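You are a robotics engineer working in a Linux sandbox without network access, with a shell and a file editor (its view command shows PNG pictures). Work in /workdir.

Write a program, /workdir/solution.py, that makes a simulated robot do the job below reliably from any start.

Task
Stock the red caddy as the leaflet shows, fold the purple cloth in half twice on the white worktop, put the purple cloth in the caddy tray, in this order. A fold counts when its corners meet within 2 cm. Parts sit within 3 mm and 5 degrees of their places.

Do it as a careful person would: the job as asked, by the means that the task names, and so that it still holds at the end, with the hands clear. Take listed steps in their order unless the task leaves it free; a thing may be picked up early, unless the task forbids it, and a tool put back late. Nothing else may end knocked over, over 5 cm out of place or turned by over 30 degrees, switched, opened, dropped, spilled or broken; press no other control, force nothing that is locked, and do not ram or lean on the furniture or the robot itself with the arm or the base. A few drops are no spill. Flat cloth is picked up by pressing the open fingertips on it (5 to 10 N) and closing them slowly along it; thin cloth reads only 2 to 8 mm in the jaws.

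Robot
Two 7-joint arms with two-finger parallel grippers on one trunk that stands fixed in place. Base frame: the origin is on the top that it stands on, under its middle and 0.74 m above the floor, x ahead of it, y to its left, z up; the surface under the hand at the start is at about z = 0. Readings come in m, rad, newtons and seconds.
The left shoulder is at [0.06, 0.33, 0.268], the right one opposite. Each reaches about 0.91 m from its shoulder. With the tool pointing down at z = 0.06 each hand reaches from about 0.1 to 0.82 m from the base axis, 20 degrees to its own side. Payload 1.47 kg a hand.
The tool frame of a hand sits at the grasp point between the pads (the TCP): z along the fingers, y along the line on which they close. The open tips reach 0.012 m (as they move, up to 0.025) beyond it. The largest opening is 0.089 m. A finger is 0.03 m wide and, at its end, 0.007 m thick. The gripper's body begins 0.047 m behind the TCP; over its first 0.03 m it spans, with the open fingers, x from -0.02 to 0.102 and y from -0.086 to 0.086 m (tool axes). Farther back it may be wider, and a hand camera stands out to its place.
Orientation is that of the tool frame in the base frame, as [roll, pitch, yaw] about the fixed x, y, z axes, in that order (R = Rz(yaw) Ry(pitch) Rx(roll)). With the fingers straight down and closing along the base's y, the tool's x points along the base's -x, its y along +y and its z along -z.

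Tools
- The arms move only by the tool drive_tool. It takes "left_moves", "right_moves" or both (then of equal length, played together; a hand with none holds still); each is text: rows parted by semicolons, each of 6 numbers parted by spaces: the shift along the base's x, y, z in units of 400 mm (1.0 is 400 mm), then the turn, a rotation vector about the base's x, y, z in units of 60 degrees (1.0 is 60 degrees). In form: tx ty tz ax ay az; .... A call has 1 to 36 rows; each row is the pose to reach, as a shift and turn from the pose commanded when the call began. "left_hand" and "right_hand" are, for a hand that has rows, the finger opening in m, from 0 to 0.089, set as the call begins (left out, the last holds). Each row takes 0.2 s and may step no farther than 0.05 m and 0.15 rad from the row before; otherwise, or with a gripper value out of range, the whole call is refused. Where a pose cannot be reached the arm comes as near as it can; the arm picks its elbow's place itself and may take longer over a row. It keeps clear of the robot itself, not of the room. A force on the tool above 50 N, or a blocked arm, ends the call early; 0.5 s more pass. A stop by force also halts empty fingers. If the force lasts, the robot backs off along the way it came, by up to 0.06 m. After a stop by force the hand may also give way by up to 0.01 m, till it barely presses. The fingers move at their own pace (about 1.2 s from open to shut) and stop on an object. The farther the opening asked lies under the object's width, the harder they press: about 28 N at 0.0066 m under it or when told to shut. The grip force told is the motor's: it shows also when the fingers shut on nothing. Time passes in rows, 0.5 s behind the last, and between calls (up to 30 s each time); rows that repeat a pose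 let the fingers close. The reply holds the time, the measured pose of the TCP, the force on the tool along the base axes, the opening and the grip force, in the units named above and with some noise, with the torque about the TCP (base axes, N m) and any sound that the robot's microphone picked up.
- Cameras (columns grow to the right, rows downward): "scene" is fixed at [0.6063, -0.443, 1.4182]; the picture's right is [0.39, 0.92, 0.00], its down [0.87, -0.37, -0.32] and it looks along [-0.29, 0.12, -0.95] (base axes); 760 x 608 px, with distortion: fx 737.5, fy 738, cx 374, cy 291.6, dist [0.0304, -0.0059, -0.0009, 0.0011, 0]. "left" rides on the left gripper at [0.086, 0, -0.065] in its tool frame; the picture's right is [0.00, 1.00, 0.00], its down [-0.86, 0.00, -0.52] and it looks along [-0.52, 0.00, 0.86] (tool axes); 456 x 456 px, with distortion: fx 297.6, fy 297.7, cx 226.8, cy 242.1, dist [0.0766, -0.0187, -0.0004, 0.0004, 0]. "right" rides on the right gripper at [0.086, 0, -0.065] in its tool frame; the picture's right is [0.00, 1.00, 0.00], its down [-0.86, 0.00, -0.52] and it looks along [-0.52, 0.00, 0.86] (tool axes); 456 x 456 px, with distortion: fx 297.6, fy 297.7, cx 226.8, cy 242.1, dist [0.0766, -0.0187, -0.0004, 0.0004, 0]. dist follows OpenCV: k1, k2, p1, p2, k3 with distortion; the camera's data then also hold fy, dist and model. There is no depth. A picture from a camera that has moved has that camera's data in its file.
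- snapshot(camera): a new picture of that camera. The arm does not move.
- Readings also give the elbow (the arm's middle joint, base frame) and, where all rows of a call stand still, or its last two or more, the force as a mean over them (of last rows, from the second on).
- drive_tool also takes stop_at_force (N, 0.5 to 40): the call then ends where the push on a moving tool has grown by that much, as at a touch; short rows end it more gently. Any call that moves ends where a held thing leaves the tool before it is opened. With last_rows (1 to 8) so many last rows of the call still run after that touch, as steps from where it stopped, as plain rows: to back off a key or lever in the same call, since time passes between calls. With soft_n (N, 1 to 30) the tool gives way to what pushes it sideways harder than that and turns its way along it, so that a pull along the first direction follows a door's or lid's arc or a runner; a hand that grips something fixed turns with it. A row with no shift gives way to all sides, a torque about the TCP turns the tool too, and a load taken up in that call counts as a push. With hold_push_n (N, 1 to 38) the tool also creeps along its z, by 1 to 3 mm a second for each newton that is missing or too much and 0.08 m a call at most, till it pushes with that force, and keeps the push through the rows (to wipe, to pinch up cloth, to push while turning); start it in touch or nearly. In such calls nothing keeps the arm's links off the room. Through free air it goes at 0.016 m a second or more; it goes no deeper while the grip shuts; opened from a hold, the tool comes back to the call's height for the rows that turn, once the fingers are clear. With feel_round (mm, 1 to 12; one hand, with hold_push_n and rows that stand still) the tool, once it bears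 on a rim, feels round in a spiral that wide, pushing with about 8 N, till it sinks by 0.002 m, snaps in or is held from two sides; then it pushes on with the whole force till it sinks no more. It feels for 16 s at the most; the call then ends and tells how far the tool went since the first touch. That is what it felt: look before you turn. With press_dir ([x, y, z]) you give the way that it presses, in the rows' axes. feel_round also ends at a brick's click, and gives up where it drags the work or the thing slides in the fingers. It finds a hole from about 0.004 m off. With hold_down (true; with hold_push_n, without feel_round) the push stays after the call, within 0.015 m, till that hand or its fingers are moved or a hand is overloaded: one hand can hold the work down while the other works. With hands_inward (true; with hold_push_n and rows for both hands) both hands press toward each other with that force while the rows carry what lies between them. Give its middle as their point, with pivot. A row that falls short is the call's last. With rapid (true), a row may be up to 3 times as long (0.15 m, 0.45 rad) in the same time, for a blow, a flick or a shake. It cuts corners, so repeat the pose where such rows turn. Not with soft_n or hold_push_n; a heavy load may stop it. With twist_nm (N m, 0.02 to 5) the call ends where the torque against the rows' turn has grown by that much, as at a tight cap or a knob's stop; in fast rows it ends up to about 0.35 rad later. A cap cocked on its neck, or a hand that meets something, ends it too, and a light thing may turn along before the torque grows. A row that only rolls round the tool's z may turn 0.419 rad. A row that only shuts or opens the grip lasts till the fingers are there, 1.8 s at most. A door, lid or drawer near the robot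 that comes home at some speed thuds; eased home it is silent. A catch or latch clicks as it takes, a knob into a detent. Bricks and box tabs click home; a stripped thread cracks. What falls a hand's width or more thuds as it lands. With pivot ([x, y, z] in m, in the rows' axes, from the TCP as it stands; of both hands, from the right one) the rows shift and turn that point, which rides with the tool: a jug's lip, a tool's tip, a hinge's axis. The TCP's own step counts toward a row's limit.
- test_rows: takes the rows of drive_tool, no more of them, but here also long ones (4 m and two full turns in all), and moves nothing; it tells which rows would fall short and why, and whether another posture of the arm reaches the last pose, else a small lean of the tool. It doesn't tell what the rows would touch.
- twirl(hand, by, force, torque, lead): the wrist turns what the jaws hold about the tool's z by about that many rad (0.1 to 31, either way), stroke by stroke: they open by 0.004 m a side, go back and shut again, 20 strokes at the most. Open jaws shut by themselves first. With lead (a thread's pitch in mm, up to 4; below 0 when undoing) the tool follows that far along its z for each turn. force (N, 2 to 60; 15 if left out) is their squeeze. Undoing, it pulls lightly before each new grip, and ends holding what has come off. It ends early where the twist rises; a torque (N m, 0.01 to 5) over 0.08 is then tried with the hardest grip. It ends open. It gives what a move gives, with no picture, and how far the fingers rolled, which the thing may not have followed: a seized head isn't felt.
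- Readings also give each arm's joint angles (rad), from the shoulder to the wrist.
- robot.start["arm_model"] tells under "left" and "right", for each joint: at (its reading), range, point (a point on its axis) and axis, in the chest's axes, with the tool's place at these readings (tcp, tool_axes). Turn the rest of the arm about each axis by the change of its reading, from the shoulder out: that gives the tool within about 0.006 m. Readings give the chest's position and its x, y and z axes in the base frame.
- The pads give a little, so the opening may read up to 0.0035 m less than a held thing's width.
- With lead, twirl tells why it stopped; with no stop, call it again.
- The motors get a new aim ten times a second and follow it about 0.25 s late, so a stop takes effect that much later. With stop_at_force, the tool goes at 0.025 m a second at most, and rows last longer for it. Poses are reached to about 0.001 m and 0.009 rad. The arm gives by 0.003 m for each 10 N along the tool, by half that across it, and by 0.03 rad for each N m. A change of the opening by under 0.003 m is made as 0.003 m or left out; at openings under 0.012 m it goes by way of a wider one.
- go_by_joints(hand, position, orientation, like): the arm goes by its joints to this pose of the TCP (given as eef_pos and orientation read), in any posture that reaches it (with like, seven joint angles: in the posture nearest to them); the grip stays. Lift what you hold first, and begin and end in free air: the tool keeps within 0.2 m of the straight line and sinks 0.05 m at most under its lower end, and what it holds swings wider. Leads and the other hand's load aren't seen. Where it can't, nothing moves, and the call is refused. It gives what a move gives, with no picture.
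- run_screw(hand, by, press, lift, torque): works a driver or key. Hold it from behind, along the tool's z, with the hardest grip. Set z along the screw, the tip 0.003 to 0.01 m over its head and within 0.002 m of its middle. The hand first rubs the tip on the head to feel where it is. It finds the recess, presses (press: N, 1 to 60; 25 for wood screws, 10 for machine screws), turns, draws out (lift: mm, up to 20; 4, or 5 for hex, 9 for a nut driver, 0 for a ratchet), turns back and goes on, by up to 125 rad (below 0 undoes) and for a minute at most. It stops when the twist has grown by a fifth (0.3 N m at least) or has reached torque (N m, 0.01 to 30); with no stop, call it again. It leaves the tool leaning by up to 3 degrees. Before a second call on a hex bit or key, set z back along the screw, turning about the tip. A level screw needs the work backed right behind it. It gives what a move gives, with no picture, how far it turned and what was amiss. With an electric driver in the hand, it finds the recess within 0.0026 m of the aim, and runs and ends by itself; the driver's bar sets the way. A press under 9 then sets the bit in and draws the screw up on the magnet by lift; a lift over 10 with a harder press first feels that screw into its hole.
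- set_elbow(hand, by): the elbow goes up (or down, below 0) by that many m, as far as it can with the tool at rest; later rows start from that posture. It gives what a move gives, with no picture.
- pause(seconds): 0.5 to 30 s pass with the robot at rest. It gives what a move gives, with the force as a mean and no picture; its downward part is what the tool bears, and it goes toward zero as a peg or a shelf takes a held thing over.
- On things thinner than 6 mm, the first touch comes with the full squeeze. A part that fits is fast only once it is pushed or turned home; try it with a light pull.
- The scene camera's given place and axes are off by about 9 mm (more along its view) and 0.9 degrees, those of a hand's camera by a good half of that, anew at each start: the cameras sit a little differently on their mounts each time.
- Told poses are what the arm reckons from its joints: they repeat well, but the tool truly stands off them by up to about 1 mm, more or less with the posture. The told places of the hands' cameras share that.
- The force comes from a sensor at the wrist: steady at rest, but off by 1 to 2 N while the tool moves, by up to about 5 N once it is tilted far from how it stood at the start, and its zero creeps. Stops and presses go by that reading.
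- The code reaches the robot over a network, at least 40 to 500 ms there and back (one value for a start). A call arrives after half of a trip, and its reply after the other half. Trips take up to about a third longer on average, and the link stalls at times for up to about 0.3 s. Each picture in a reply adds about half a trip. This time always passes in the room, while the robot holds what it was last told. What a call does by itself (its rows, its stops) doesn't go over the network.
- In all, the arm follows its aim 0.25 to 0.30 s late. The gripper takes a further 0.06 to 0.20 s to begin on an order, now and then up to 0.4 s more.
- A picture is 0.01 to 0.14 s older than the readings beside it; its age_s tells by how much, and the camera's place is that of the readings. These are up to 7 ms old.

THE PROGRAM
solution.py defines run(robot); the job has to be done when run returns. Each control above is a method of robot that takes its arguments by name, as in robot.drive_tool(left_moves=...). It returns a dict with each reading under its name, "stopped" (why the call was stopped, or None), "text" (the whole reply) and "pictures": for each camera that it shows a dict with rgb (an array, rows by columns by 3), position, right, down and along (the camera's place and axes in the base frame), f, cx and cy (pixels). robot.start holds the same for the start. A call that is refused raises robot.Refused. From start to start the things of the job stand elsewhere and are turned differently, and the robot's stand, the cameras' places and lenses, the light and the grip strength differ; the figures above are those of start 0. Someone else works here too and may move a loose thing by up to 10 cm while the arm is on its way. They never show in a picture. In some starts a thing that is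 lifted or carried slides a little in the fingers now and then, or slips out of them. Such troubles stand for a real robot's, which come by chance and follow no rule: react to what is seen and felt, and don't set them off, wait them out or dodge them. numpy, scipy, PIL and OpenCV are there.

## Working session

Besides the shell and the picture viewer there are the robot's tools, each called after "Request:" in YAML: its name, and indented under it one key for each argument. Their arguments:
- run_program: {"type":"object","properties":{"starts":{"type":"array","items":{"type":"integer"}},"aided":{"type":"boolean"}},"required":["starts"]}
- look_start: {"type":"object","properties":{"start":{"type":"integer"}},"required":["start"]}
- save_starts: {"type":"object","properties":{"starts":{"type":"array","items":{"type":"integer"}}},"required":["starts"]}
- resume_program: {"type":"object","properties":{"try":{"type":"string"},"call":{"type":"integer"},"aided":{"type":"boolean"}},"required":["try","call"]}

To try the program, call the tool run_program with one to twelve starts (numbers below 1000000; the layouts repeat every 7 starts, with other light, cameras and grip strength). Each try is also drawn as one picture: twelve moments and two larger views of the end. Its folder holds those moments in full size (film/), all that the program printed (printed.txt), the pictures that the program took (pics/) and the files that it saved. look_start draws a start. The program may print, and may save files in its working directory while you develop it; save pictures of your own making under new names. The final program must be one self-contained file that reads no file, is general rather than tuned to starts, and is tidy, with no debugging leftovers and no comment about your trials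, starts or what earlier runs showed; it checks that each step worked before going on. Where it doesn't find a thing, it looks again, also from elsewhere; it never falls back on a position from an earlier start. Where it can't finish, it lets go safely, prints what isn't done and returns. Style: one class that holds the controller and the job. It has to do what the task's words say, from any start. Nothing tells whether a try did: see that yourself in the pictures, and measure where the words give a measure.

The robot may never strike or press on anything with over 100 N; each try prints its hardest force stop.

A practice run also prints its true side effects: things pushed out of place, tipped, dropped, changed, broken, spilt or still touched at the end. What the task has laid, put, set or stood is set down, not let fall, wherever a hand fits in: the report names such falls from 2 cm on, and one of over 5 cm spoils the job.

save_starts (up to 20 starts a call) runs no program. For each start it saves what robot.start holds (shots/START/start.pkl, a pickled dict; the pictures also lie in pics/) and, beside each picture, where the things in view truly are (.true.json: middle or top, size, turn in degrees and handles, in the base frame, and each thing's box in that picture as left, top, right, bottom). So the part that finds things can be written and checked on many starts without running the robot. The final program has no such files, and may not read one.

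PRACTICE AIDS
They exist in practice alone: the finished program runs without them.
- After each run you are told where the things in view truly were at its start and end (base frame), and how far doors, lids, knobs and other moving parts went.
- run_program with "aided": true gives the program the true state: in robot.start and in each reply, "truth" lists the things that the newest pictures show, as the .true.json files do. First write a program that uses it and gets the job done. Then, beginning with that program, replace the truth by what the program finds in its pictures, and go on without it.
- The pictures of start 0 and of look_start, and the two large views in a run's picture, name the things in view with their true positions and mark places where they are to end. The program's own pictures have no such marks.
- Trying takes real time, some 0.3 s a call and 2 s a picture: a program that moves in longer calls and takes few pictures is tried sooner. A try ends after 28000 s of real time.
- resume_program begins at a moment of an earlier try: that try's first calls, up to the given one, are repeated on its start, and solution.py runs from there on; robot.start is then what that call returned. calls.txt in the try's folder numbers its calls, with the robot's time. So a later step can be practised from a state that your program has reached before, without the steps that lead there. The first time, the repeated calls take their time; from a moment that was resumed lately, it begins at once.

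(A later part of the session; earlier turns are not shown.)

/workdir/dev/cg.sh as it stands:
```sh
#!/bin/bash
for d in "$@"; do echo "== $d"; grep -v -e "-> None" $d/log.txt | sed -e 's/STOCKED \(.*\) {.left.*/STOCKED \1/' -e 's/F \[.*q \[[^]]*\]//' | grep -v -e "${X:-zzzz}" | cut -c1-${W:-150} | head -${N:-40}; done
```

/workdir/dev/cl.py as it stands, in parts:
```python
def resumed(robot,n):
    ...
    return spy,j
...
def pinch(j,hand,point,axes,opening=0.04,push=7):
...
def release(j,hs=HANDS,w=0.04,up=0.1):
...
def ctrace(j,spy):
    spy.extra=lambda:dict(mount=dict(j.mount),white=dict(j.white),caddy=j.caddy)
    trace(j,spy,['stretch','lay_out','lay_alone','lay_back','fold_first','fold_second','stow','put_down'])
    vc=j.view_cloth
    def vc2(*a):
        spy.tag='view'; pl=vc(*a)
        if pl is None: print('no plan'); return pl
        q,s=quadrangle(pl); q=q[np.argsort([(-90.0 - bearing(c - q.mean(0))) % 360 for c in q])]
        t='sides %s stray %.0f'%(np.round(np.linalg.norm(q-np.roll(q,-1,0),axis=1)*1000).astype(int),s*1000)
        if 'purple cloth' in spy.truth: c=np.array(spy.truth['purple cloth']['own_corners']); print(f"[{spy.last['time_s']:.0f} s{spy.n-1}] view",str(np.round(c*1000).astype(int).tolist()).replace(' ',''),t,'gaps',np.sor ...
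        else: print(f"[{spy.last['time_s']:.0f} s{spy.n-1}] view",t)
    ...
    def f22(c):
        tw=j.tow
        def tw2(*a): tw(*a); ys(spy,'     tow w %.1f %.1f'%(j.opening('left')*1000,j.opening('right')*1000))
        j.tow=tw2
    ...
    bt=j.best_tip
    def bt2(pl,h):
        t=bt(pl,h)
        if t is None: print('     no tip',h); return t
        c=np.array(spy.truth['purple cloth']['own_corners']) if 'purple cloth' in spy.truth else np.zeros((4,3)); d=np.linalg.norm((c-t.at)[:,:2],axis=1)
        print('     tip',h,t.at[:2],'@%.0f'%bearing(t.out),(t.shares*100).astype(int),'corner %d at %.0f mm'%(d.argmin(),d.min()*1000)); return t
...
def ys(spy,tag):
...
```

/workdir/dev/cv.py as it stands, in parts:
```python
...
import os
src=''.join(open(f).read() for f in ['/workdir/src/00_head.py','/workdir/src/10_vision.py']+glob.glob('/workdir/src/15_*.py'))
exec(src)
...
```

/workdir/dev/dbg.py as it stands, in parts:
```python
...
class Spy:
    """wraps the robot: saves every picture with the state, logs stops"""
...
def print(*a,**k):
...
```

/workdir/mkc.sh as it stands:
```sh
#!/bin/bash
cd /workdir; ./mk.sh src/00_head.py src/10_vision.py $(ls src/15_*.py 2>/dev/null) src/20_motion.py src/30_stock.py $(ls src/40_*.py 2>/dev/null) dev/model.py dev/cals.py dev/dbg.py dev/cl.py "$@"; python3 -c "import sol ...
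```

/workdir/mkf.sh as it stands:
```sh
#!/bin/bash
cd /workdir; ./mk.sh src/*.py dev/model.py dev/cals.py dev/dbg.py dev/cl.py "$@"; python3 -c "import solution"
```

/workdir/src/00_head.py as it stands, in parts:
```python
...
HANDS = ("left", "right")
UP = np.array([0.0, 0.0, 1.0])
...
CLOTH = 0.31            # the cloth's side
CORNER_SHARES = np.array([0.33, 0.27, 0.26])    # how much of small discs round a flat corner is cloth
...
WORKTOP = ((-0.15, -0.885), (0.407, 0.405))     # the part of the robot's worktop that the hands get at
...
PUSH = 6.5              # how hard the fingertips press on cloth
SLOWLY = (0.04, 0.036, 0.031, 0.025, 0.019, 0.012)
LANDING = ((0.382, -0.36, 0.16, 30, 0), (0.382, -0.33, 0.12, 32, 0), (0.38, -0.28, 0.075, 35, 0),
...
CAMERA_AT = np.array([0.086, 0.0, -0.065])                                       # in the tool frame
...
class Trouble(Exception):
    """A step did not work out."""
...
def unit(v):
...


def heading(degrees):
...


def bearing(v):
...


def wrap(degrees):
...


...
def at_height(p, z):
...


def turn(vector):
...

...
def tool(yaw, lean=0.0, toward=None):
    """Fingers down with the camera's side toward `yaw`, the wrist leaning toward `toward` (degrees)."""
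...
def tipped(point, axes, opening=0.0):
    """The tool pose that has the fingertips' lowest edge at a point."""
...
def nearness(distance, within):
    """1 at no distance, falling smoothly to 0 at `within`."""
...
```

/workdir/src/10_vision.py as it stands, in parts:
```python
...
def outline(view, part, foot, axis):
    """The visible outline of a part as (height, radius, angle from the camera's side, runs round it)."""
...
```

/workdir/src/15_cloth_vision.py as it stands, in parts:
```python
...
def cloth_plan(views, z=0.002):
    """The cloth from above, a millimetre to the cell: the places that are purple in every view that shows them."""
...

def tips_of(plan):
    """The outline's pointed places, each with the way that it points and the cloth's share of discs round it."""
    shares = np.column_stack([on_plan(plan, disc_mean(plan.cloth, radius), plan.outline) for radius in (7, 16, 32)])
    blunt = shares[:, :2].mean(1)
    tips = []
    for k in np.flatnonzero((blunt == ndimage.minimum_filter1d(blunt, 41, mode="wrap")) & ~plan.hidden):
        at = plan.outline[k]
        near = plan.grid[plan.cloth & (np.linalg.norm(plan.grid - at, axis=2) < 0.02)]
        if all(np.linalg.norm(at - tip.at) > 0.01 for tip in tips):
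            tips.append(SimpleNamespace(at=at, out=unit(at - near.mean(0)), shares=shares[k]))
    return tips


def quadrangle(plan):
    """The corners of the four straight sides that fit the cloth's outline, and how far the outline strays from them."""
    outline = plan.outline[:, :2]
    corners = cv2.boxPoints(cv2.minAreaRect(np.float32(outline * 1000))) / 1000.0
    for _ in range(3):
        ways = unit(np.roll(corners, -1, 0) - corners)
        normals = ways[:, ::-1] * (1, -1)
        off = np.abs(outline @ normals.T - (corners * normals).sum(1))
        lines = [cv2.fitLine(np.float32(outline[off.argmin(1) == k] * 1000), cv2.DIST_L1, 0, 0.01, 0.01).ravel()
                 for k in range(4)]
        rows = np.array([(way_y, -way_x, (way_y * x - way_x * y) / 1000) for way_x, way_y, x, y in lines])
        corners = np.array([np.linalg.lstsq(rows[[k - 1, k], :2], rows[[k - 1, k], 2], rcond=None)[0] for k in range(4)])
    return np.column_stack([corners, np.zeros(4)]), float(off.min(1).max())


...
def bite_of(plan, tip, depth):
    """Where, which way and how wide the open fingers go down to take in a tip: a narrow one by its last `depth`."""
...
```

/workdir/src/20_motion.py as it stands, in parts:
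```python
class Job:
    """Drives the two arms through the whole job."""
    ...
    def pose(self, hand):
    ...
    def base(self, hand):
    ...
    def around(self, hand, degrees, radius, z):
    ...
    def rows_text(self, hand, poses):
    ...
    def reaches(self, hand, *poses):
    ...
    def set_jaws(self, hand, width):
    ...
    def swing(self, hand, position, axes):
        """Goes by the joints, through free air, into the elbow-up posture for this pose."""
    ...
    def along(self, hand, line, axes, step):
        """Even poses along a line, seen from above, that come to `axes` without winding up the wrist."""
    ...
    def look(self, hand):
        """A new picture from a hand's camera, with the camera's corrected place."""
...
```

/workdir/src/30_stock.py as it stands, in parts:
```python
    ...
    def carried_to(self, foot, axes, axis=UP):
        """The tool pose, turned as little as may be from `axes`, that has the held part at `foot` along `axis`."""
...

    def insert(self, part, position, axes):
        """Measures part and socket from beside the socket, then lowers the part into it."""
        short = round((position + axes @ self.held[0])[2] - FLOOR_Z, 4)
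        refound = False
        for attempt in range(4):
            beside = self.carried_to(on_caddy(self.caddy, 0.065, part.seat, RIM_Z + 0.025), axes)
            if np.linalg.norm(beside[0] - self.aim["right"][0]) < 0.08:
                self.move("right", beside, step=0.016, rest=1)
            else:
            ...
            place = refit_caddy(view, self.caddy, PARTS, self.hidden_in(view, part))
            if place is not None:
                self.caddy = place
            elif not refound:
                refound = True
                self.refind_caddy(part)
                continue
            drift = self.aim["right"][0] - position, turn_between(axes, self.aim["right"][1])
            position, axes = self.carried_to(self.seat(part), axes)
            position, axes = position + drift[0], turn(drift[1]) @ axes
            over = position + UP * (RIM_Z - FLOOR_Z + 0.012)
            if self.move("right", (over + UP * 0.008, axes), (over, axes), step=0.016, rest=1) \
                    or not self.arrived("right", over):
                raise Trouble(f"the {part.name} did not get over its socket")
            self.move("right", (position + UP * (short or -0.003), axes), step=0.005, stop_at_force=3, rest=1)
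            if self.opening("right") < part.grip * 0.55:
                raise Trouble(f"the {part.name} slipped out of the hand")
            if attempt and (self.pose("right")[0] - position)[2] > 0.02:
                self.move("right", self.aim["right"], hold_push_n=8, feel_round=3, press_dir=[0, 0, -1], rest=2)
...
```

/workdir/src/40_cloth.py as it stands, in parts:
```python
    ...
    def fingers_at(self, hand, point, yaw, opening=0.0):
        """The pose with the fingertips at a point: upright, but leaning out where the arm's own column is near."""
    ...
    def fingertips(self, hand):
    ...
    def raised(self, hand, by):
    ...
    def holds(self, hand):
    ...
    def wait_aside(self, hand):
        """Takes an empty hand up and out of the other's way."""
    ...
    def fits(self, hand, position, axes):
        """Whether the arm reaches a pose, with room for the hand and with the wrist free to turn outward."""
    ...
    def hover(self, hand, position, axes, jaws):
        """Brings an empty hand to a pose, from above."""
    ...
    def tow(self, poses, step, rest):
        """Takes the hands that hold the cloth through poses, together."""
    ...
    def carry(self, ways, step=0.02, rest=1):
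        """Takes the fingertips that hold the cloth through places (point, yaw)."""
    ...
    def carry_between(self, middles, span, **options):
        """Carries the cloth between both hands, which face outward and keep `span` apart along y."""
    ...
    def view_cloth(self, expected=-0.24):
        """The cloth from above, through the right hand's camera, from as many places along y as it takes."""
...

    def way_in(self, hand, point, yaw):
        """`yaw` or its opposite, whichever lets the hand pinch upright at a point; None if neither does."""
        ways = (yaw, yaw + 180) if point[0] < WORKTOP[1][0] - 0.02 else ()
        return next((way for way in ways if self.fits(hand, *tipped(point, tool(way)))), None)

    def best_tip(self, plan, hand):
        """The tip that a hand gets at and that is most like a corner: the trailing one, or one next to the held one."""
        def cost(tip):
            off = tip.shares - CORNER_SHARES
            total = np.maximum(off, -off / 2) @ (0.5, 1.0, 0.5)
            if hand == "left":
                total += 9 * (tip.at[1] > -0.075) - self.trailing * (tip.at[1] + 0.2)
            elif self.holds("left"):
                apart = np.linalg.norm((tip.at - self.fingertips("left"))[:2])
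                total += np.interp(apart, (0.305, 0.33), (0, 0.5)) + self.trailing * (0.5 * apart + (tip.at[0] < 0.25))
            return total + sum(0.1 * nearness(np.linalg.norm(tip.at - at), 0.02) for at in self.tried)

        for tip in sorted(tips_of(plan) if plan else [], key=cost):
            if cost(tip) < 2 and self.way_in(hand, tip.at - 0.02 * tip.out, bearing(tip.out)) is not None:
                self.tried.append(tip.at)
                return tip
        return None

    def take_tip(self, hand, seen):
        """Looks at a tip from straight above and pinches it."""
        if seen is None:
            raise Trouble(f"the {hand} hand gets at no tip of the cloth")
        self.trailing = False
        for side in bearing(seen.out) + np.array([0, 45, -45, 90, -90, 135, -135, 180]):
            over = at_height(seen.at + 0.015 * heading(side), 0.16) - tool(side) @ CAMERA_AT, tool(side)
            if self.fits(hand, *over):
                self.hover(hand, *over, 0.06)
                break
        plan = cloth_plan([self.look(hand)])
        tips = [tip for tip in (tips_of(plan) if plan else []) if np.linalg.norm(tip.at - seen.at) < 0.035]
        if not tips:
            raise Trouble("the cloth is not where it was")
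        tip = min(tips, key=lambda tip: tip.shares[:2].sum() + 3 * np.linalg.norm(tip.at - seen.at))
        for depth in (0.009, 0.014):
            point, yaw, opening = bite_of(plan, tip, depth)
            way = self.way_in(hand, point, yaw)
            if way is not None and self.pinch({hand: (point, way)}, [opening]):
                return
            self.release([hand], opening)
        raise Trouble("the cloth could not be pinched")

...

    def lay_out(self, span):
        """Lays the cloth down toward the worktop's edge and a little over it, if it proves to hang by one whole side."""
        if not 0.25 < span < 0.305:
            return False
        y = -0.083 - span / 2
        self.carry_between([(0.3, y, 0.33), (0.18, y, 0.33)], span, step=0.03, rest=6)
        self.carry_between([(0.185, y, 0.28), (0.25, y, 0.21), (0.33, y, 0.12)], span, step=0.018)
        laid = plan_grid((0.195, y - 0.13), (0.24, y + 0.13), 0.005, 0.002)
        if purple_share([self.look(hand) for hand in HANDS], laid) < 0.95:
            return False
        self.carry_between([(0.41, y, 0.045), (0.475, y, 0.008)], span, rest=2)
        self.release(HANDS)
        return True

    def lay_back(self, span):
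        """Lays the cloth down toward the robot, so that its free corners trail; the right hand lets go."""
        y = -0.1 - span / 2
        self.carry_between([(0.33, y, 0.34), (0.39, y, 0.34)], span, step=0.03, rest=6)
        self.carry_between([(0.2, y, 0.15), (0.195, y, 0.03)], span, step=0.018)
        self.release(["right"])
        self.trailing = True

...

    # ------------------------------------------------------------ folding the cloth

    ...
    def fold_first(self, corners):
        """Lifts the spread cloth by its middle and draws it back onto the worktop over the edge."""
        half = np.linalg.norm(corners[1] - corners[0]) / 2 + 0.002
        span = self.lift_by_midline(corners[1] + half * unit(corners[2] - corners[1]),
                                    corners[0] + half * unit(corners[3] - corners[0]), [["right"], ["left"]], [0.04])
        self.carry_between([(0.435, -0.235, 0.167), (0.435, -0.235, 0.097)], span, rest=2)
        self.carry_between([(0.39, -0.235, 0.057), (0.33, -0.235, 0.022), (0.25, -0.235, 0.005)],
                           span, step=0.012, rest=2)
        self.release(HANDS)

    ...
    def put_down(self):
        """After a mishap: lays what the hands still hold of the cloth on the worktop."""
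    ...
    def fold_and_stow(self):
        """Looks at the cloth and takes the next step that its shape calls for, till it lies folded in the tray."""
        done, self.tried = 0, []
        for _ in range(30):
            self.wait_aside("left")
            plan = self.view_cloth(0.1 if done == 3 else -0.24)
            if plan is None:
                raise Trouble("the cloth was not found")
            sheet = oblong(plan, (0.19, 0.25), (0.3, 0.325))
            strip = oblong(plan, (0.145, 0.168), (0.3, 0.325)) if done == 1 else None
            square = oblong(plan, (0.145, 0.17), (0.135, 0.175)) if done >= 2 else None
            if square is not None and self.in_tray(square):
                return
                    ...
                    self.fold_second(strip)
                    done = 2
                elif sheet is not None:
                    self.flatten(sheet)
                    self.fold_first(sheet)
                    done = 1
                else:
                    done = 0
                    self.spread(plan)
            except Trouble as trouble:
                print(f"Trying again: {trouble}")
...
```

View /workdir/runs/070_start72/film.png

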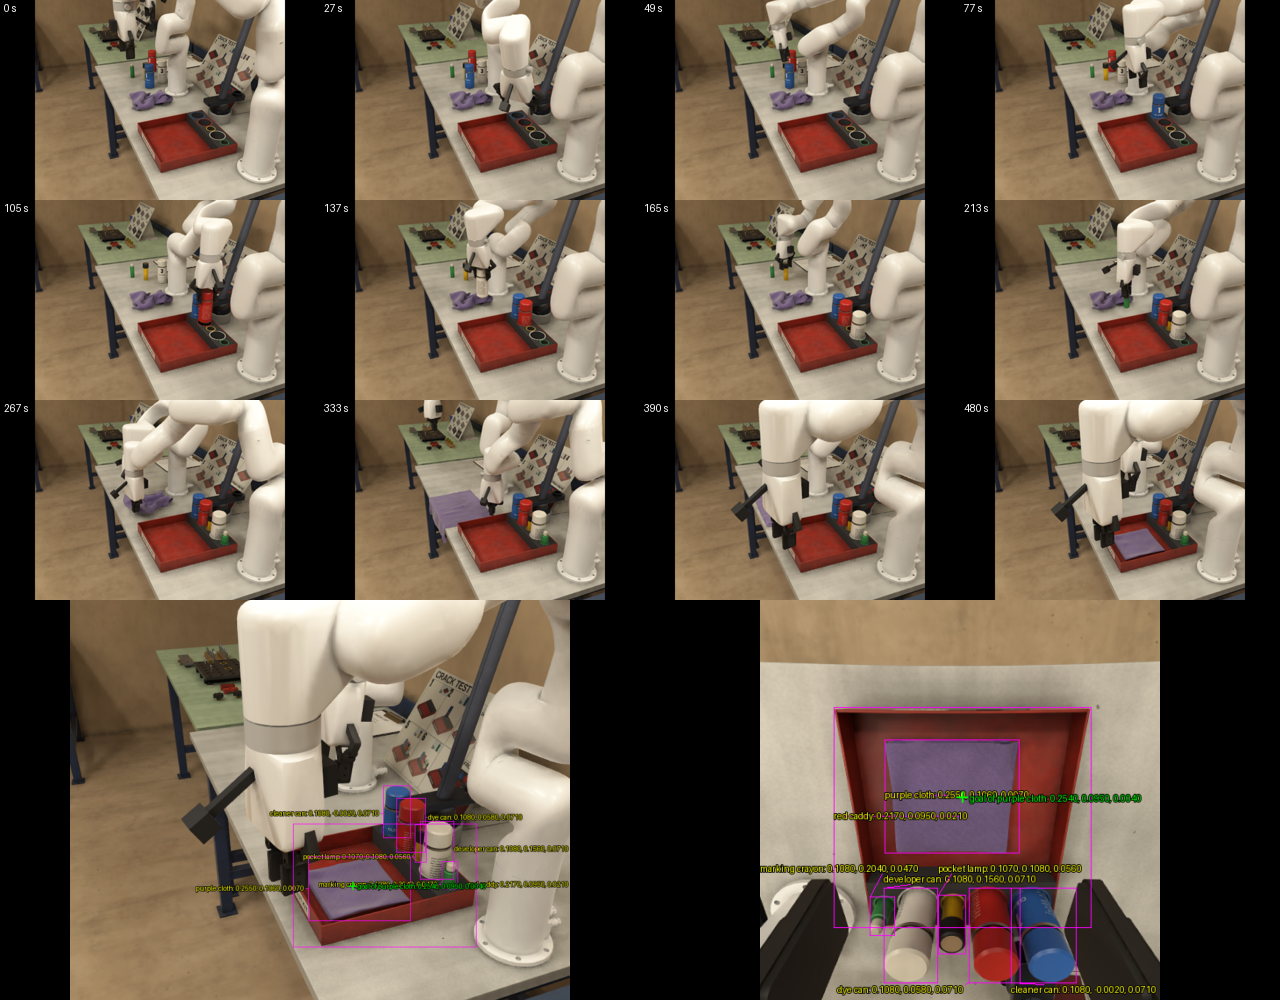

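```bash
cd /workdir && mkdir -p bak && cp -r src bak/src_070 && python3 - <<'EOF'
p='src/40_cloth.py'; s=open(p).read()
a=s.index('    def best_tip(self'); b=s.index('    def lay_out(self')
s=s[:a]+'''    def best_tip(self, plan, hand, toward=None):
        """Of the tips that a hand gets at, the farthest one toward a bearing, or else the one most like a corner."""
        def cost(tip):
            off = tip.shares - CORNER_SHARES
            total = np.maximum(off, -off / 2) @ (0.5, 1.0, 0.5)
            if toward is not None:
                total -= 6 * tip.at @ heading(toward)
            elif self.holds("left"):
                total += np.interp(np.linalg.norm((tip.at - self.fingertips("left"))[:2]), (0.305, 0.33), (0, 0.5))
            return total + sum(0.1 * nearness(np.linalg.norm(tip.at - at), 0.02) for at in self.tried)

        for tip in sorted(tips_of(plan) if plan else [], key=cost):
            if (hand == "right" or tip.at[1] < -0.075) \\
                    and self.way_in(hand, tip.at - 0.02 * tip.out, bearing(tip.out)) is not None:
                return tip
        return None

    def take_tip(self, hand, seen, top_layer=False):
        """Looks at a tip from straight above and pinches it; a narrow pinch well inside takes its top layer alone."""
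        if seen is None:
            raise Trouble(f"the {hand} hand gets at no tip of the cloth")
        self.tried.append(seen.at)
        for side in bearing(seen.out) + np.array([0, 45, -45, 90, -90, 135, -135, 180]):
            over = at_height(seen.at + 0.015 * heading(side), 0.16) - tool(side) @ CAMERA_AT, tool(side)
            if self.fits(hand, *over):
                self.hover(hand, *over, 0.06)
                break
        plan = cloth_plan([self.look(hand)])
        tips = [tip for tip in (tips_of(plan) if plan else []) if np.linalg.norm(tip.at - seen.at) < 0.035]
        if not tips:
            raise Trouble("the cloth is not where it was")
        tip = min(tips, key=lambda tip: tip.shares[:2].sum() + 3 * np.linalg.norm(tip.at - seen.at))
        for depth in (0.009, 0.014):
            point, yaw, opening = bite_of(plan, tip, depth)
            if top_layer:
                point, yaw, opening = tip.at - (depth + TOP[0]) * tip.out, bearing(tip.out), depth + TOP[1]
            way = self.way_in(hand, point, yaw)
            if way is not None and self.pinch({hand: (point, way)}, [opening]):
                return
            self.release([hand], opening)
        raise Trouble("the cloth could not be pinched")

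    def lay_alone(self, hand):
        """Lets the cloth hang from one hand and lays it along the worktop, so that its lowest corner trails."""
        point, yaw = self.raised(hand, max(0.2 - self.fingertips(hand)[2], 0.0))
        middle = np.array([0.3, -0.2, max(point[2], 0.25)])
        self.tow({hand: [tipped(point, self.aim[hand][1]), self.fingers_at(hand, middle, yaw)]}, 0.03, 0)
        roll = np.clip(wrap(yaw - bearing(middle - self.base(hand))), -60, 60)
        end = -0.57 if hand == "right" else -0.32
        way = [(np.array([0.31, y, z]), bearing((0.31, y, 0.0) - self.base(hand)) + roll)
               for y, z in ((-0.11, 0.45), (-0.11 + (end + 0.11) * 0.8, 0.1), (end, 0.012))]
        self.carry({hand: way[:1]}, 0.03, rest=6)
        self.carry({hand: way[1:]}, 0.02)
        self.release([hand])

    def stretch(self):
        """Lifts the cloth in both hands and draws them apart till it is taut; returns their distance."""
        def tension():
            return (self.state["right_ft_force"][1] - self.state["left_ft_force"][1]) / 2

        span = np.clip(0.255, self.span() - 0.05, self.span() - 0.005)
        self.carry({hand: [self.raised(hand, 0.05)] for hand in HANDS}, rest=0)
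        self.carry_between([(0.3, -0.1 - span / 2, 0.34)], span, step=0.025, rest=5)
        slack = tension()
        while span < 0.425 and tension() < slack + 0.7:
            span += 0.006
            self.carry_between([(0.3, -0.1 - span / 2, 0.34)], span, rest=2)
        return span - 0.008

'''+s[b:]
a=s.index('    def lay_back(self'); b=s.index('    # ------------------------------------------------------------ folding')
s=s[:a]+'''    def lay_triangle(self, span):
        """Lays the cloth, held by opposite corners, toward the robot, so that the other two trail; the right lets go."""
        y = -0.11 - span / 2
        self.carry_between([(0.33, y, 0.3), (0.4, y, 0.27)], span, step=0.03, rest=6)
        self.carry_between([(0.39, y, 0.22), (0.25, y, 0.075), (0.185, y, 0.012)], span, step=0.015)
        self.release(["right"])

    def spread(self, plan, as_found):
        """Gets two neighbouring corners into the hands and lays the cloth out flat by them.

        Where the cloth shows no such corners, it is drawn out till it ends in opposite ones, and those are used to
        bring the others to light.
        """
        near, far = farthest_apart(plan)
        long = np.linalg.norm(near - far) > 1.22 * CLOTH
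        tip = self.best_tip(plan, "left", bearing(near - far) if long else None)
        if tip is None or not (np.linalg.norm(tip.at - near) < 0.03 if long else as_found and tip.shares[1] < 0.31):
            self.take_tip("right", self.best_tip(plan, "right", 90))
            return self.lay_alone("right")
        self.wait_aside("right")
        self.take_tip("left", tip)
        self.carry({"left": [self.raised("left", 0.03), ((0.35, -0.12, 0.05), 10)]}, 0.015)
        self.take_tip("right", self.best_tip(self.view_cloth(-0.42 if long else -0.24), "right", -90 if long else None))
        span = self.stretch()
        if span > 1.15 * CLOTH:
            self.lay_triangle(span)
            self.take_tip("right", self.best_tip(self.view_cloth(), "right", 0), top_layer=True)
            span = self.stretch()
        if not self.lay_out(span):
            raise Trouble("the cloth does not hang by one side")

'''+s[b:]
s=s.replace('''        for _ in range(30):
            self.wait_aside("left")''','''        for attempt in range(40):
            self.wait_aside("left")''')
s=s.replace('self.spread(plan)','self.spread(plan, attempt < 1)')
open(p,'w').write(s)
p='src/15_cloth_vision.py'; s=open(p).read()
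s=s.replace('''def quadrangle(plan):''','''def farthest_apart(plan):
    """The two places of the outline that lie farthest apart, the left one first."""
    distances = cdist(*[plan.outline[::3]] * 2)
    ends = plan.outline[::3][list(np.unravel_index(distances.argmax(), distances.shape))]
    return ends[np.argsort(-ends[:, 1])]


def quadrangle(plan):''')
open(p,'w').write(s)
p='src/00_head.py'; s=open(p).read()
s=s.replace('SLOWLY = (0.04, 0.036, 0.031, 0.025, 0.019, 0.012)','SLOWLY = (0.043, 0.039, 0.034, 0.027, 0.02, 0.012)\nTOP = (0.024, 0.021)')
s=s.replace('        self.trailing = False\n','')
open(p,'w').write(s)
p='dev/cl.py'; s=open(p).read()
s=s.replace("'lay_back'","'lay_triangle'").replace("def bt2(pl,h):\n        t=bt(pl,h)","def bt2(pl,h,*a):\n        t=bt(pl,h,*a)")
open(p,'w').write(s)
EOF
grep -n "trailing" src/*.py | grep self; tail -3 dev/cals.py | cut -c1-200; grep -n "lay_out\|^4[0-9][0-9]" runs/070_start74/calls.txt | head -3; awk '{print}' runs/070_start74/calls.txt | sed -n '1,2p' | cut -c1-150; grep -E " (60[0-9]|61[0-5])\.[0-9]" runs/070_start74/calls.txt | cut -c1-100
```

```text
src/20_motion.py:18:        self.trailing = False
CALS[65]={'left': [[215.0, 196.0, 172.0], [0.0021, 0.00358, 0.01114, -0.00413, -0.00248, 0.00116], [0.10763, 0.09663, 0.05065]], 'right': [[206.0, 191.0, 167.0], [0.00569, -0.00046, 0.00381, -0.00148,
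CALS[66]={'left': [[188.0, 175.0, 158.0], [0.00566, -0.00057, -0.00218, -0.00217, 0.00139, 0.00244], [0.10916, 0.09532, -0.05422]], 'right': [[202.0, 191.0, 176.0], [0.00131, -0.00344, 0.00546, 0.0001
CALS[67]={'left': [[188.0, 195.0, 192.0], [-0.00167, 0.00104, -0.00626, -0.0035, -0.00372, 0.00343], [0.10678, 0.09582, 0.05995]], 'right': [[200.0, 194.0, 181.0], [0.00317, -0.00105, -0.0044, -0.0051
400:400 778.0 s go_by_joints
401:401 778.2 s snapshot
402:402 779.4 s drive_tool
1 2.7 s go_by_joints
2 6.7 s go_by_joints
316 601.9 s drive_tool
317 606.5 s drive_tool
318 606.7 s snapshot
319 607.1 s snapshot
320 609.9 s drive_tool
321 611.5 s drive_tool
322 613.2 s drive_tool
323 614.8 s drive_tool
```

```bash
cd /workdir && sed -i '/self.trailing = False/d' src/20_motion.py && cat > dev/addcals.sh <<'EOF'
#!/bin/bash
cd /workdir; for d in "$@"; do n=${d##*start}; l=$(grep STOCKED $d/log.txt | head -1 | sed -e 's/^STOCKED [^{]*//'); [ -n "$l" ] && echo "CALS[$n]=$l" >> dev/cals.py; done
EOF
chmod +x dev/addcals.sh; dev/addcals.sh runs/070_*
cat > dev/c19.py <<'EOF'
import os,re
def run(robot):
    n=int(re.search(r'start(\d+)',os.getcwd()).group(1))
    spy,j=resumed(robot,n); spy.limit=LIMIT; ctrace(j,spy)
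    sp=j.spread; j.spread=lambda p,a: sp(p,False)
    def stop(c): raise TimeoutError('sheet')
    if STOP: j.flatten=stop
    try:
        j.put_down(); j.fold_and_stow(); print('DONE')
    except TimeoutError as e: print('GAVE UP',e)
EOF
echo "LIMIT=600; STOP=1" > dev/p19.py; ./mkc.sh dev/p19.py dev/c19.py
```

```text
(no output)
```

Request:
resume_program:
  try: "070_start74"
  call: 320
  aided: true

```text
start 74: the program ran to its end; ended at 876 s after 122 calls; force stops 0; side effects: none; picture: runs/071_start74/film.png
truly, at the start (base frame, m): cleaner can middle [0.342, -0.459, 0.067], turned 99.0 degrees; dye can middle [0.081, -0.7, 0.067], turned 114.0 degrees; developer can middle [0.011, -0.541, 0.067], turned 148.0 degrees; pocket lamp middle [0.145, -0.571, 0.052], turned 84.0 degrees; marking crayon middle [0.195, -0.607, 0.043], turned 69.0 degrees; purple cloth middle [0.227, -0.266, 0.019], its own corners [[0.198, -0.319, 0.001], [0.143, -0.22, 0.001], [0.334, -0.242, 0.001], [0.223, -0.389, 0.002]], 28% lying open; white worktop top [0.044, -0.24, 0.0], turned 90.0 degrees; caddy tray top [0.254, 0.095, 0.004], turned 90.0 degrees; red caddy middle [0.217, 0.095, 0.021], turned 90.0 degrees; clipboard middle [-0.148, -0.73, 0.009], turned 94.0 degrees
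truly, at the end (base frame, m): cleaner can middle [0.108, -0.003, 0.071], turned 137.0 degrees; dye can middle [0.108, 0.059, 0.071], turned -76.0 degrees; developer can middle [0.108, 0.156, 0.071], turned -19.0 degrees; pocket lamp middle [0.108, 0.107, 0.056], turned -127.0 degrees; marking crayon middle [0.108, 0.205, 0.047], turned 33.0 degrees; purple cloth middle [0.268, -0.38, 0.013], its own corners [[0.31, -0.577, 0.012], [0.289, -0.317, 0.031], [0.28, -0.231, 0.012], [0.319, -0.333, 0.011]], 37% lying open; white worktop top [0.044, -0.24, 0.0], turned 90.0 degrees; caddy tray top [0.254, 0.095, 0.004], turned 90.0 degrees
```

```bash
cd /workdir; N=50 W=170 dev/cg.sh runs/071_*
```

```text
== runs/071_start74
[645 s1] view [[337,-417,1],[275,-189,1],[284,-359,3],[308,-589,1]] sides [399 167 300 133] stray 37 gaps [ 79 170 401]
     tip left [ 0.264 -0.192] @120 [44 40 36] corner 1 at 11 mm
     pinch left [ 282 -209    1] yaw -76 w 2.4
[683 s3] view [[344,-329,1],[332,-121,51],[310,-258,3],[267,-481,1]] sides [319 141 204 148] stray 13 gaps [ 79 147 369]
     tip right [ 0.268 -0.479] @-120 [34 28 24] corner 3 at 2 mm
     pinch right [ 277 -463    1] yaw -120 w 2.4
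[724 s4] stretch  -> 0.3571
[740 s5] view [[385,-265,4],[184,-125,13],[387,-254,1],[177,-471,20]] sides [414 255 119 200] stray 13 gaps [ 12 241 346]
     tip right [ 0.385 -0.255] @9 [36 35 31] corner 2 at 2 mm
     pinch right [ 353 -260    2] yaw 12 w 3.2
[767 s6] stretch  -> 0.2383
[767 s6] lay_out  -> False
Trying again: the cloth does not hang by one side
[800 s8] view [[308,-609,11],[332,-344,8],[316,-614,20],[273,-404,2]] sides [215 166 115 195] stray 17 gaps [ 13  84 271]
     tip left [ 0.331 -0.34 ] @127 [39 31 24] corner 1 at 4 mm
     tip right [ 0.331 -0.34 ] @127 [39 31 24] corner 1 at 4 mm
     pinch right [ 346 -351    2] yaw -57 w 3.2
[846 s11] view [[346,-363,3],[335,-602,11],[377,-394,10],[250,-282,7]] sides [355 222 238  69] stray 20 gaps [ 44 126 331]
     tip left [ 0.307 -0.33 ] @38 [44 45 43] corner 0 at 51 mm
     tip right [ 0.346 -0.368] @73 [23 19 30] corner 0 at 5 mm
     pinch right [ 354 -363    0] yaw 53 w 2.0
GAVE UP dev limit
```

```bash
cd /workdir && cat dev/pics.py | head -20; ls runs/071_start74/*.pkl | xargs -n1 basename | tr '\n' ' '; python3 dev/pics.py runs/071_start74/s001_right.pkl runs/071_start74/s003_right.pkl runs/071_start74/s005_right.pkl runs/071_start74/s008_right.pkl runs/071_start74/s009_right.pkl runs/071_start74/s011_right.pkl
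```

```text
import sys,glob,pickle,numpy as np,cv2
# usage: pics.py cols scale run:idx run:idx ...
cols=int(sys.argv[1]); sc=float(sys.argv[2]); ims=[]
for a in sys.argv[3:]:
    if a.endswith(('.png','.jpg')): im=cv2.imread(a); lab=a[-18:]
    else:
        r,i=a.split(':'); f=glob.glob('/workdir/runs/%s/s%03d_*.pkl'%(r,int(i)))[0]; p=pickle.load(open(f,'rb')); im=np.ascontiguousarray(np.array(p['rgb'])[...,::-1]); lab='%s %s %s'%(r[-7:],i,p['tag'])
    im=cv2.resize(im,None,fx=sc*456/im.shape[0],fy=sc*456/im.shape[0],interpolation=cv2.INTER_AREA); cv2.putText(im,lab,(3,12),0,0.4,(0,255,255),1); ims.append(im)
h=max(i.shape[0] for i in ims); w=max(i.shape[1] for i in ims); o=np.zeros((h*((len(ims)-1)//cols+1),w*cols,3),np.uint8)
for k,i in enumerate(ims): o[k//cols*h:k//cols*h+i.shape[0],k%cols*w:k%cols*w+i.shape[1]]=i
cv2.imwrite('/workdir/v/a.png',o)
s000_right.pkl s001_right.pkl s002_left.pkl s003_right.pkl s004_right.pkl s005_right.pkl s006_right.pkl s007_right.pkl s008_right.pkl s009_right.pkl s010_right.pkl s011_right.pkl s012_right.pkl Traceback (most recent call last):
  File "/workdir/dev/pics.py", line 3, in <module>
    cols=int(sys.argv[1]); sc=float(sys.argv[2]); ims=[]
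ValueError: invalid literal for int() with base 10: 'runs/071_start74/s001_right.pkl'
```

```bash
cd /workdir && python3 dev/pics.py 3 0.8 071_start74:1 071_start74:3 071_start74:5 071_start74:8 071_start74:9 071_start74:11; python3 -c "import mujoco" 2>&1 | tail -1
```

```text
(no output)
```

View /workdir/v/a.png

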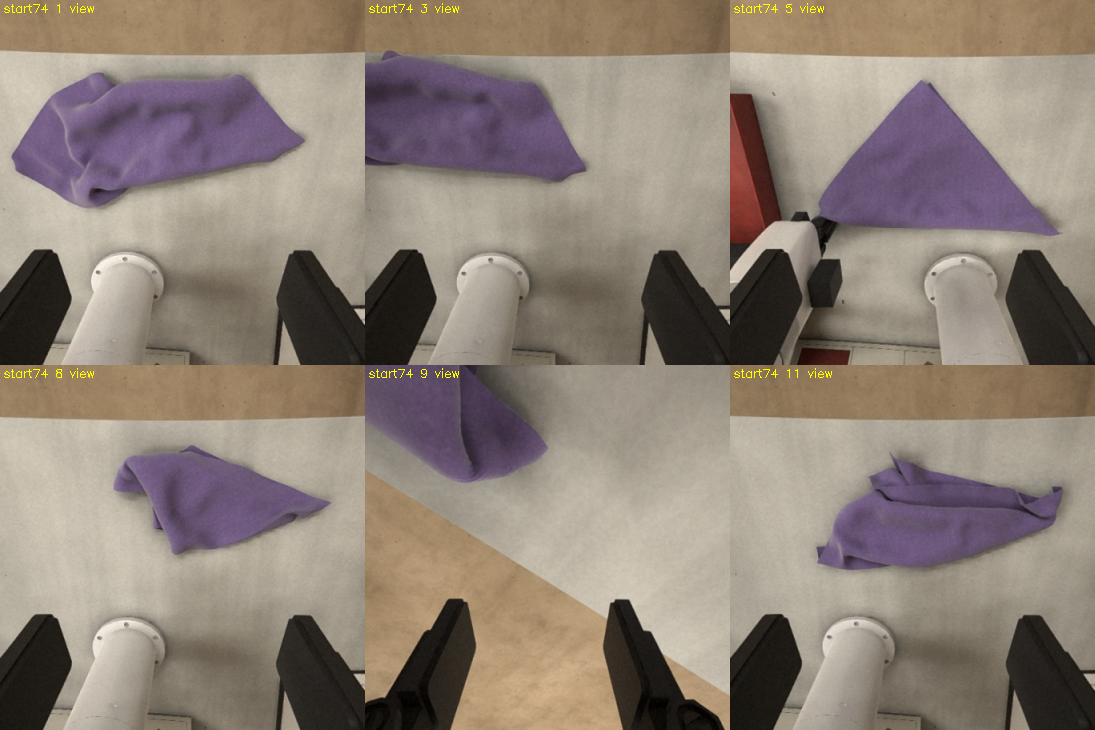

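```bash
cd /workdir && python3 - <<'EOF'
p='src/40_cloth.py'; s=open(p).read()
a=s.index('    def way_in(self'); b=s.index('    def best_tip(self')
s=s[:a]+'''    def way_in(self, hand, point, yaw):
        """A yaw near this one, or else its opposite, that lets the hand pinch upright at a point; or None."""
        ways = yaw + np.array([0, -10, 10, -20, 20, 180]) if point[0] < WORKTOP[1][0] - 0.02 else ()
        return next((way for way in ways if self.fits(hand, *tipped(point, tool(way)))), None)

'''+s[b:]
s=s.replace('''    def take_tip(self, hand, seen, top_layer=False):
        """Looks at a tip from straight above and pinches it; a narrow pinch well inside takes its top layer alone."""''','''    def take_tip(self, hand, seen):
        """Looks at a tip from straight above and pinches it."""''')
s=s.replace('''            if top_layer:
                point, yaw, opening = tip.at - (depth + TOP[0]) * tip.out, bearing(tip.out), depth + TOP[1]
''','')
s=s.replace('''    def lay_alone(self''','''    def take_flank(self, plan):
        """Pinches the cloth with the right hand a little short of the end opposite the left hand, and to one side."""
        held = at_height(self.fingertips("left"), 0.0)
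        end = plan.outline[np.linalg.norm(plan.outline - held, axis=1).argmax()]
        flanks = plan.outline[np.abs(np.linalg.norm(plan.outline - end, axis=1) - 0.075) < 0.001]
        for at in sorted(flanks, key=lambda at: -abs(np.cross(at - held, unit(end - held))[2])):
            out = outward(plan, at)
            way = self.way_in("right", at - 0.012 * out, bearing(out))
            if way is not None and self.pinch({"right": (at - 0.012 * out, way)}):
                return
        raise Trouble("the cloth's side could not be pinched")

    def lay_alone(self''')
s=s.replace('''        way = [(np.array([0.31, y, z]), bearing((0.31, y, 0.0) - self.base(hand)) + roll)''','''        way = [(np.array([0.33, y, z]), bearing((0.33, y, 0.0) - self.base(hand)) + roll)''')
a=s.index('    def lay_triangle(self'); b=s.index('    # ------------------------------------------------------------ folding')
s=s[:a]+'''    def draw_over_edge(self, span, y, end):
        """Lowers the hanging cloth before the worktop and draws it back over the edge, which smooths it."""
        self.carry_between([(0.435, y, self.fingertips("left")[2]), (0.435, y, 0.097)], span, rest=2)
        self.carry_between([(0.39, y, 0.057), (0.33, y, 0.022), (end, y, 0.005)], span, step=0.012, rest=2)

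    def spread(self, plan, as_found):
        """Gets two neighbouring corners into the hands and lays the cloth out flat by them.

        Where no corner shows, the cloth is trailed till it ends in one. Held by that corner and off its diagonal,
        it lies down with a neighbouring corner standing out alone.
        """
        near, far = farthest_apart(plan)
        long = np.linalg.norm(near - far) > 1.13 * CLOTH
        tip = self.best_tip(plan, "left", bearing(near - far) if long else None)
        if tip is None or not (np.linalg.norm(tip.at - near) < 0.03 if long else as_found and tip.shares[1] < 0.31):
            self.take_tip("right", self.best_tip(plan, "right", 90))
            return self.lay_alone("right")
        self.wait_aside("right")
        self.take_tip("left", tip)
        self.carry({"left": [self.raised("left", 0.03), ((0.35, -0.12, 0.05), 10)]}, 0.015)
        if long:
            self.take_flank(self.view_cloth(-0.42))
        else:
            self.take_tip("right", self.best_tip(self.view_cloth(), "right"))
        span = self.stretch()
        if long or not self.lay_out(span):
            self.draw_over_edge(span, -0.135 - span / 2, 0.17)
            self.release(["right"])
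            self.take_tip("right", self.best_tip(self.view_cloth(), "right", 20))
            if not self.lay_out(self.stretch()):
                raise Trouble("the cloth does not hang by one side")

'''+s[b:]
s=s.replace('''        self.carry_between([(0.435, -0.235, 0.167), (0.435, -0.235, 0.097)], span, rest=2)
        self.carry_between([(0.39, -0.235, 0.057), (0.33, -0.235, 0.022), (0.25, -0.235, 0.005)],
                           span, step=0.012, rest=2)
''','''        self.draw_over_edge(span, -0.235, 0.25)
''')
open(p,'w').write(s)
p='src/15_cloth_vision.py'; s=open(p).read()
s=s.replace('''def tips_of(plan):''','''def outward(plan, at):
    """The way out of the cloth at a place of its outline."""
    return unit(at - plan.grid[plan.cloth & (np.linalg.norm(plan.grid - at, axis=2) < 0.02)].mean(0))


def tips_of(plan):''')
s=s.replace('''        near = plan.grid[plan.cloth & (np.linalg.norm(plan.grid - at, axis=2) < 0.02)]
''','').replace('out=unit(at - near.mean(0))','out=outward(plan, at)')
open(p,'w').write(s)
p='src/00_head.py'; s=open(p).read()
s=s.replace('\nTOP = (0.024, 0.021)','')
open(p,'w').write(s)
p='dev/cl.py'; s=open(p).read()
s=s.replace("'lay_triangle'","'take_flank'")
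open(p,'w').write(s)
EOF
cat > dev/c20.py <<'EOF'
def run(robot):
    spy=Spy(robot); j=Job(spy); j.caddy=np.array([0.108,0.096,0.0])
    seat=np.array([0.108,0.2055,0.0]); toward=unit(j.base('left')-seat)
    for way in (90,60,120):
        j.swing('left',j.around('left',way,0.52,0.32),tool(way))
        j.swing('right',np.array([0.2,0.15,0.25]),tool(60)); j.set_jaws('right',0.03)
        print('left at',way,j.pose('left')[0])
        for yaw in (-120,-105,-90,-75,-60,-45,0,15,30,45,60):
            out=[]
            for z in (0.09,0.145,0.19):
                pre=j.along('right',np.array([j.aim['right'][0],at_height(seat-0.03*toward,z)]),tool(yaw),0.035)[::-4][::-1]
                rows=pre+[(at_height(seat+d*toward,z),tool(yaw)) for d in (0.04,)]
                t=spy.test_rows(right_moves=j.rows_text('right',rows))['text']
                m=re.findall(r'short by ([0-9.]+) m',t); out.append(40-round(float(m[-1])*1000) if m else 99)
                if yaw==-90 and z==0.145 and way==90: print(t[:400])
            print(yaw,out)
EOF
echo "import re" > dev/p20.py; ./mkc.sh dev/p20.py dev/c20.py
```

```text
(no output)
```

Request:
run_program:
  starts: [0]
  aided: true

```text
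start 0: the program ran to its end; ended at 55 s after 108 calls; force stops 0; side effects: none; picture: runs/072_start0/film.png
truly, at the start (base frame, m): cleaner can middle [0.195, -0.527, 0.067], turned 83.0 degrees; dye can middle [0.066, -0.681, 0.067], turned 103.0 degrees; developer can middle [0.158, -0.412, 0.067], turned 142.0 degrees; pocket lamp middle [0.324, -0.622, 0.052], turned 75.0 degrees; marking crayon middle [0.267, -0.491, 0.043], turned 96.0 degrees; purple cloth middle [0.227, -0.266, 0.019], its own corners [[0.198, -0.319, 0.001], [0.143, -0.22, 0.001], [0.334, -0.243, 0.001], [0.223, -0.389, 0.002]], 28% lying open; caddy tray top [0.255, 0.095, 0.004], turned 90.0 degrees; clipboard middle [-0.148, -0.73, 0.009], turned 94.0 degrees; red caddy middle [0.217, 0.095, 0.021], turned 90.0 degrees
truly, at the end (base frame, m): cleaner can middle [0.195, -0.527, 0.067], turned 83.0 degrees; dye can middle [0.066, -0.681, 0.067], turned 103.0 degrees; developer can middle [0.158, -0.412, 0.067], turned 142.0 degrees; pocket lamp middle [0.324, -0.622, 0.052], turned 75.0 degrees; marking crayon middle [0.267, -0.491, 0.043], turned 96.0 degrees; purple cloth middle [0.227, -0.266, 0.019], its own corners [[0.198, -0.319, 0.001], [0.143, -0.22, 0.001], [0.334, -0.243, 0.001], [0.223, -0.389, 0.002]], 28% lying open; white worktop top [0.044, -0.24, 0.0], turned 90.0 degrees; caddy tray top [0.255, 0.095, 0.004], turned 90.0 degrees; red caddy middle [0.217, 0.095, 0.021], turned 90.0 degrees; leaflet middle [-0.211, 1.09, 0.133], turned 90.0 degrees
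```

```bash
cd /workdir && cat runs/072_*/log.txt | cut -c1-400 | paste -sd'|' | cut -c1-2500
```

```text
left at 90 [0.0598 0.85   0.3194]|-120 [17, 8, 8]|-105 [14, 5, 3]|right hand would fall short: row 7 (row 7: the arm would meet the other arm; short by 0.034 m and 0.0 rad; no clear posture reaches the last pose from here; it does with the tool turned by [0.367, 0.367, 0.0] rad about the base axes)|-90 [6, 6, 6]|-75 [6, 5, 3]|-60 [6, 8, 8]|-45 [6, 12, 12]|0 [6, 3, 5]|15 [3, -2, 8]|30 [5, -2, 8]|45 [9, 3, -4]|60 [14, -18, -27]|left at 60 [0.3199 0.7802 0.3198]|-120 [29, 32, 34]|-105 [16, 22, 27]|-90 [-7, -30, -29]|-75 [-7, -29, -29]|-60 [-7, -17, -17]|-45 [-15, -17, -20]|0 [-24, -20, 16]|15 [-18, -23, -27]|30 [-8, -18, -21]|45 [-7, -26, -30]|60 [-5, -1, 5]|left at 120 [-0.1986  0.7809  0.3199]|-120 [18, 14, 11]|-105 [11, 17, 17]|-90 [5, 5, 5]|-75 [8, 3, 3]|-60 [6, 5, 5]|-45 [6, 3, 2]|0 [6, 1, 9]|15 [3, -4, 5]|30 [5, -2, 3]|45 [9, 5, 6]|60 [14, 9, 5]
```

```bash
cd /workdir && python3 - <<'EOF'
p='src/30_stock.py'; s=open(p).read()
s=s.replace('''            position, axes = self.carried_to(self.seat(part), axes)
            position, axes = position + drift[0], turn(drift[1]) @ axes
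''','''            position, axes = self.upright_in_socket(part, axes)
            position, axes = position + drift[0], turn(drift[1]) @ axes
''')
s=s.replace('''    def insert(self, part, position, axes):''','''    def upright_in_socket(self, part, axes):
        """The tool pose near `axes` that has the held part in its socket; it leans off the other arm if it must."""
        for lean in (0, 2, 4):
            axis = unit(UP + np.radians(lean) * unit(self.seat(part) - self.base("left")))
            position, axes = self.carried_to(self.seat(part) + 0.02 * (UP - axis), axes, axis)
            if self.reaches("right", (position + UP * 0.06, axes), (position, axes)):
                break
        return position, axes

    def insert(self, part, position, axes):''')
open(p,'w').write(s)
EOF
cat > dev/f4.py <<'EOF'
import os,re
def run(robot):
    global SLOWLY
    n=int(re.search(r'start(\d+)',os.getcwd()).group(1)); kind=KINDS.get(n)
    spy=Spy(robot); j=Job(spy); spy.limit=LIMIT; print('KIND',kind)
    ctrace(j,spy)
    st=j.stock
    def st2(): st(); print('STOCKED',spy.last['time_s'],'real %.0f'%(time.time()-spy.t0),{h:[np.round(j.white[h],1).tolist(),np.round(j.mount[h],5).tolist(),np.round(j.caddy,5).tolist()] for h in HANDS})
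    j.stock=st2
    if kind:
        where,count,hand=kind; seen=[0]; tw=j.tow
        def tow(poses,step,rest):
            if spy.tag==where or where=='any':
                seen[0]+=1
                if seen[0]==count:
                    if where=='stow': tw({h:w[:5] for h,w in poses.items()},step,0)
                    else: tw(poses,step,rest)
                    j.set_jaws(hand,0.03); j.set_jaws(hand,0.0); raise Trouble('INJECTED')
            tw(poses,step,rest)
        j.tow=tow
        if where=='narrow':
            good=SLOWLY; SLOWLY=(0.037,0.033,0.029,0.024,0.018,0.012); sp=j.spread
            def sp2(p,a):
                global SLOWLY
                if not a: SLOWLY=good
                sp(p,a)
            j.spread=sp2
    try: j.run()
    except TimeoutError as e: print('GAVE UP',e)
    print('real %.0f'%(time.time()-spy.t0))
EOF
cat > dev/p4.py <<'EOF'
LIMIT=1900
KINDS={75:('lay_out',2,'left'),76:('stretch',3,'right'),77:('fold_first',2,'left'),78:('fold_first',1,'right'),79:('narrow',1,'left'),80:('fold_second',2,'left'),81:('fold_second',2,'right'),82:('stow',1,'right')}
EOF
python3 - <<'EOF'
p='/workdir/dev/cl.py'; s=open(p).read()
s=s.replace("def tw2(*a): tw(*a); ys(spy,","def tw2(*a): tw(*a); t=spy.tag; ys(spy,")
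open(p,'w').write(s)
EOF
./mkf.sh dev/p4.py dev/f4.py
```

```text
(no output)
```

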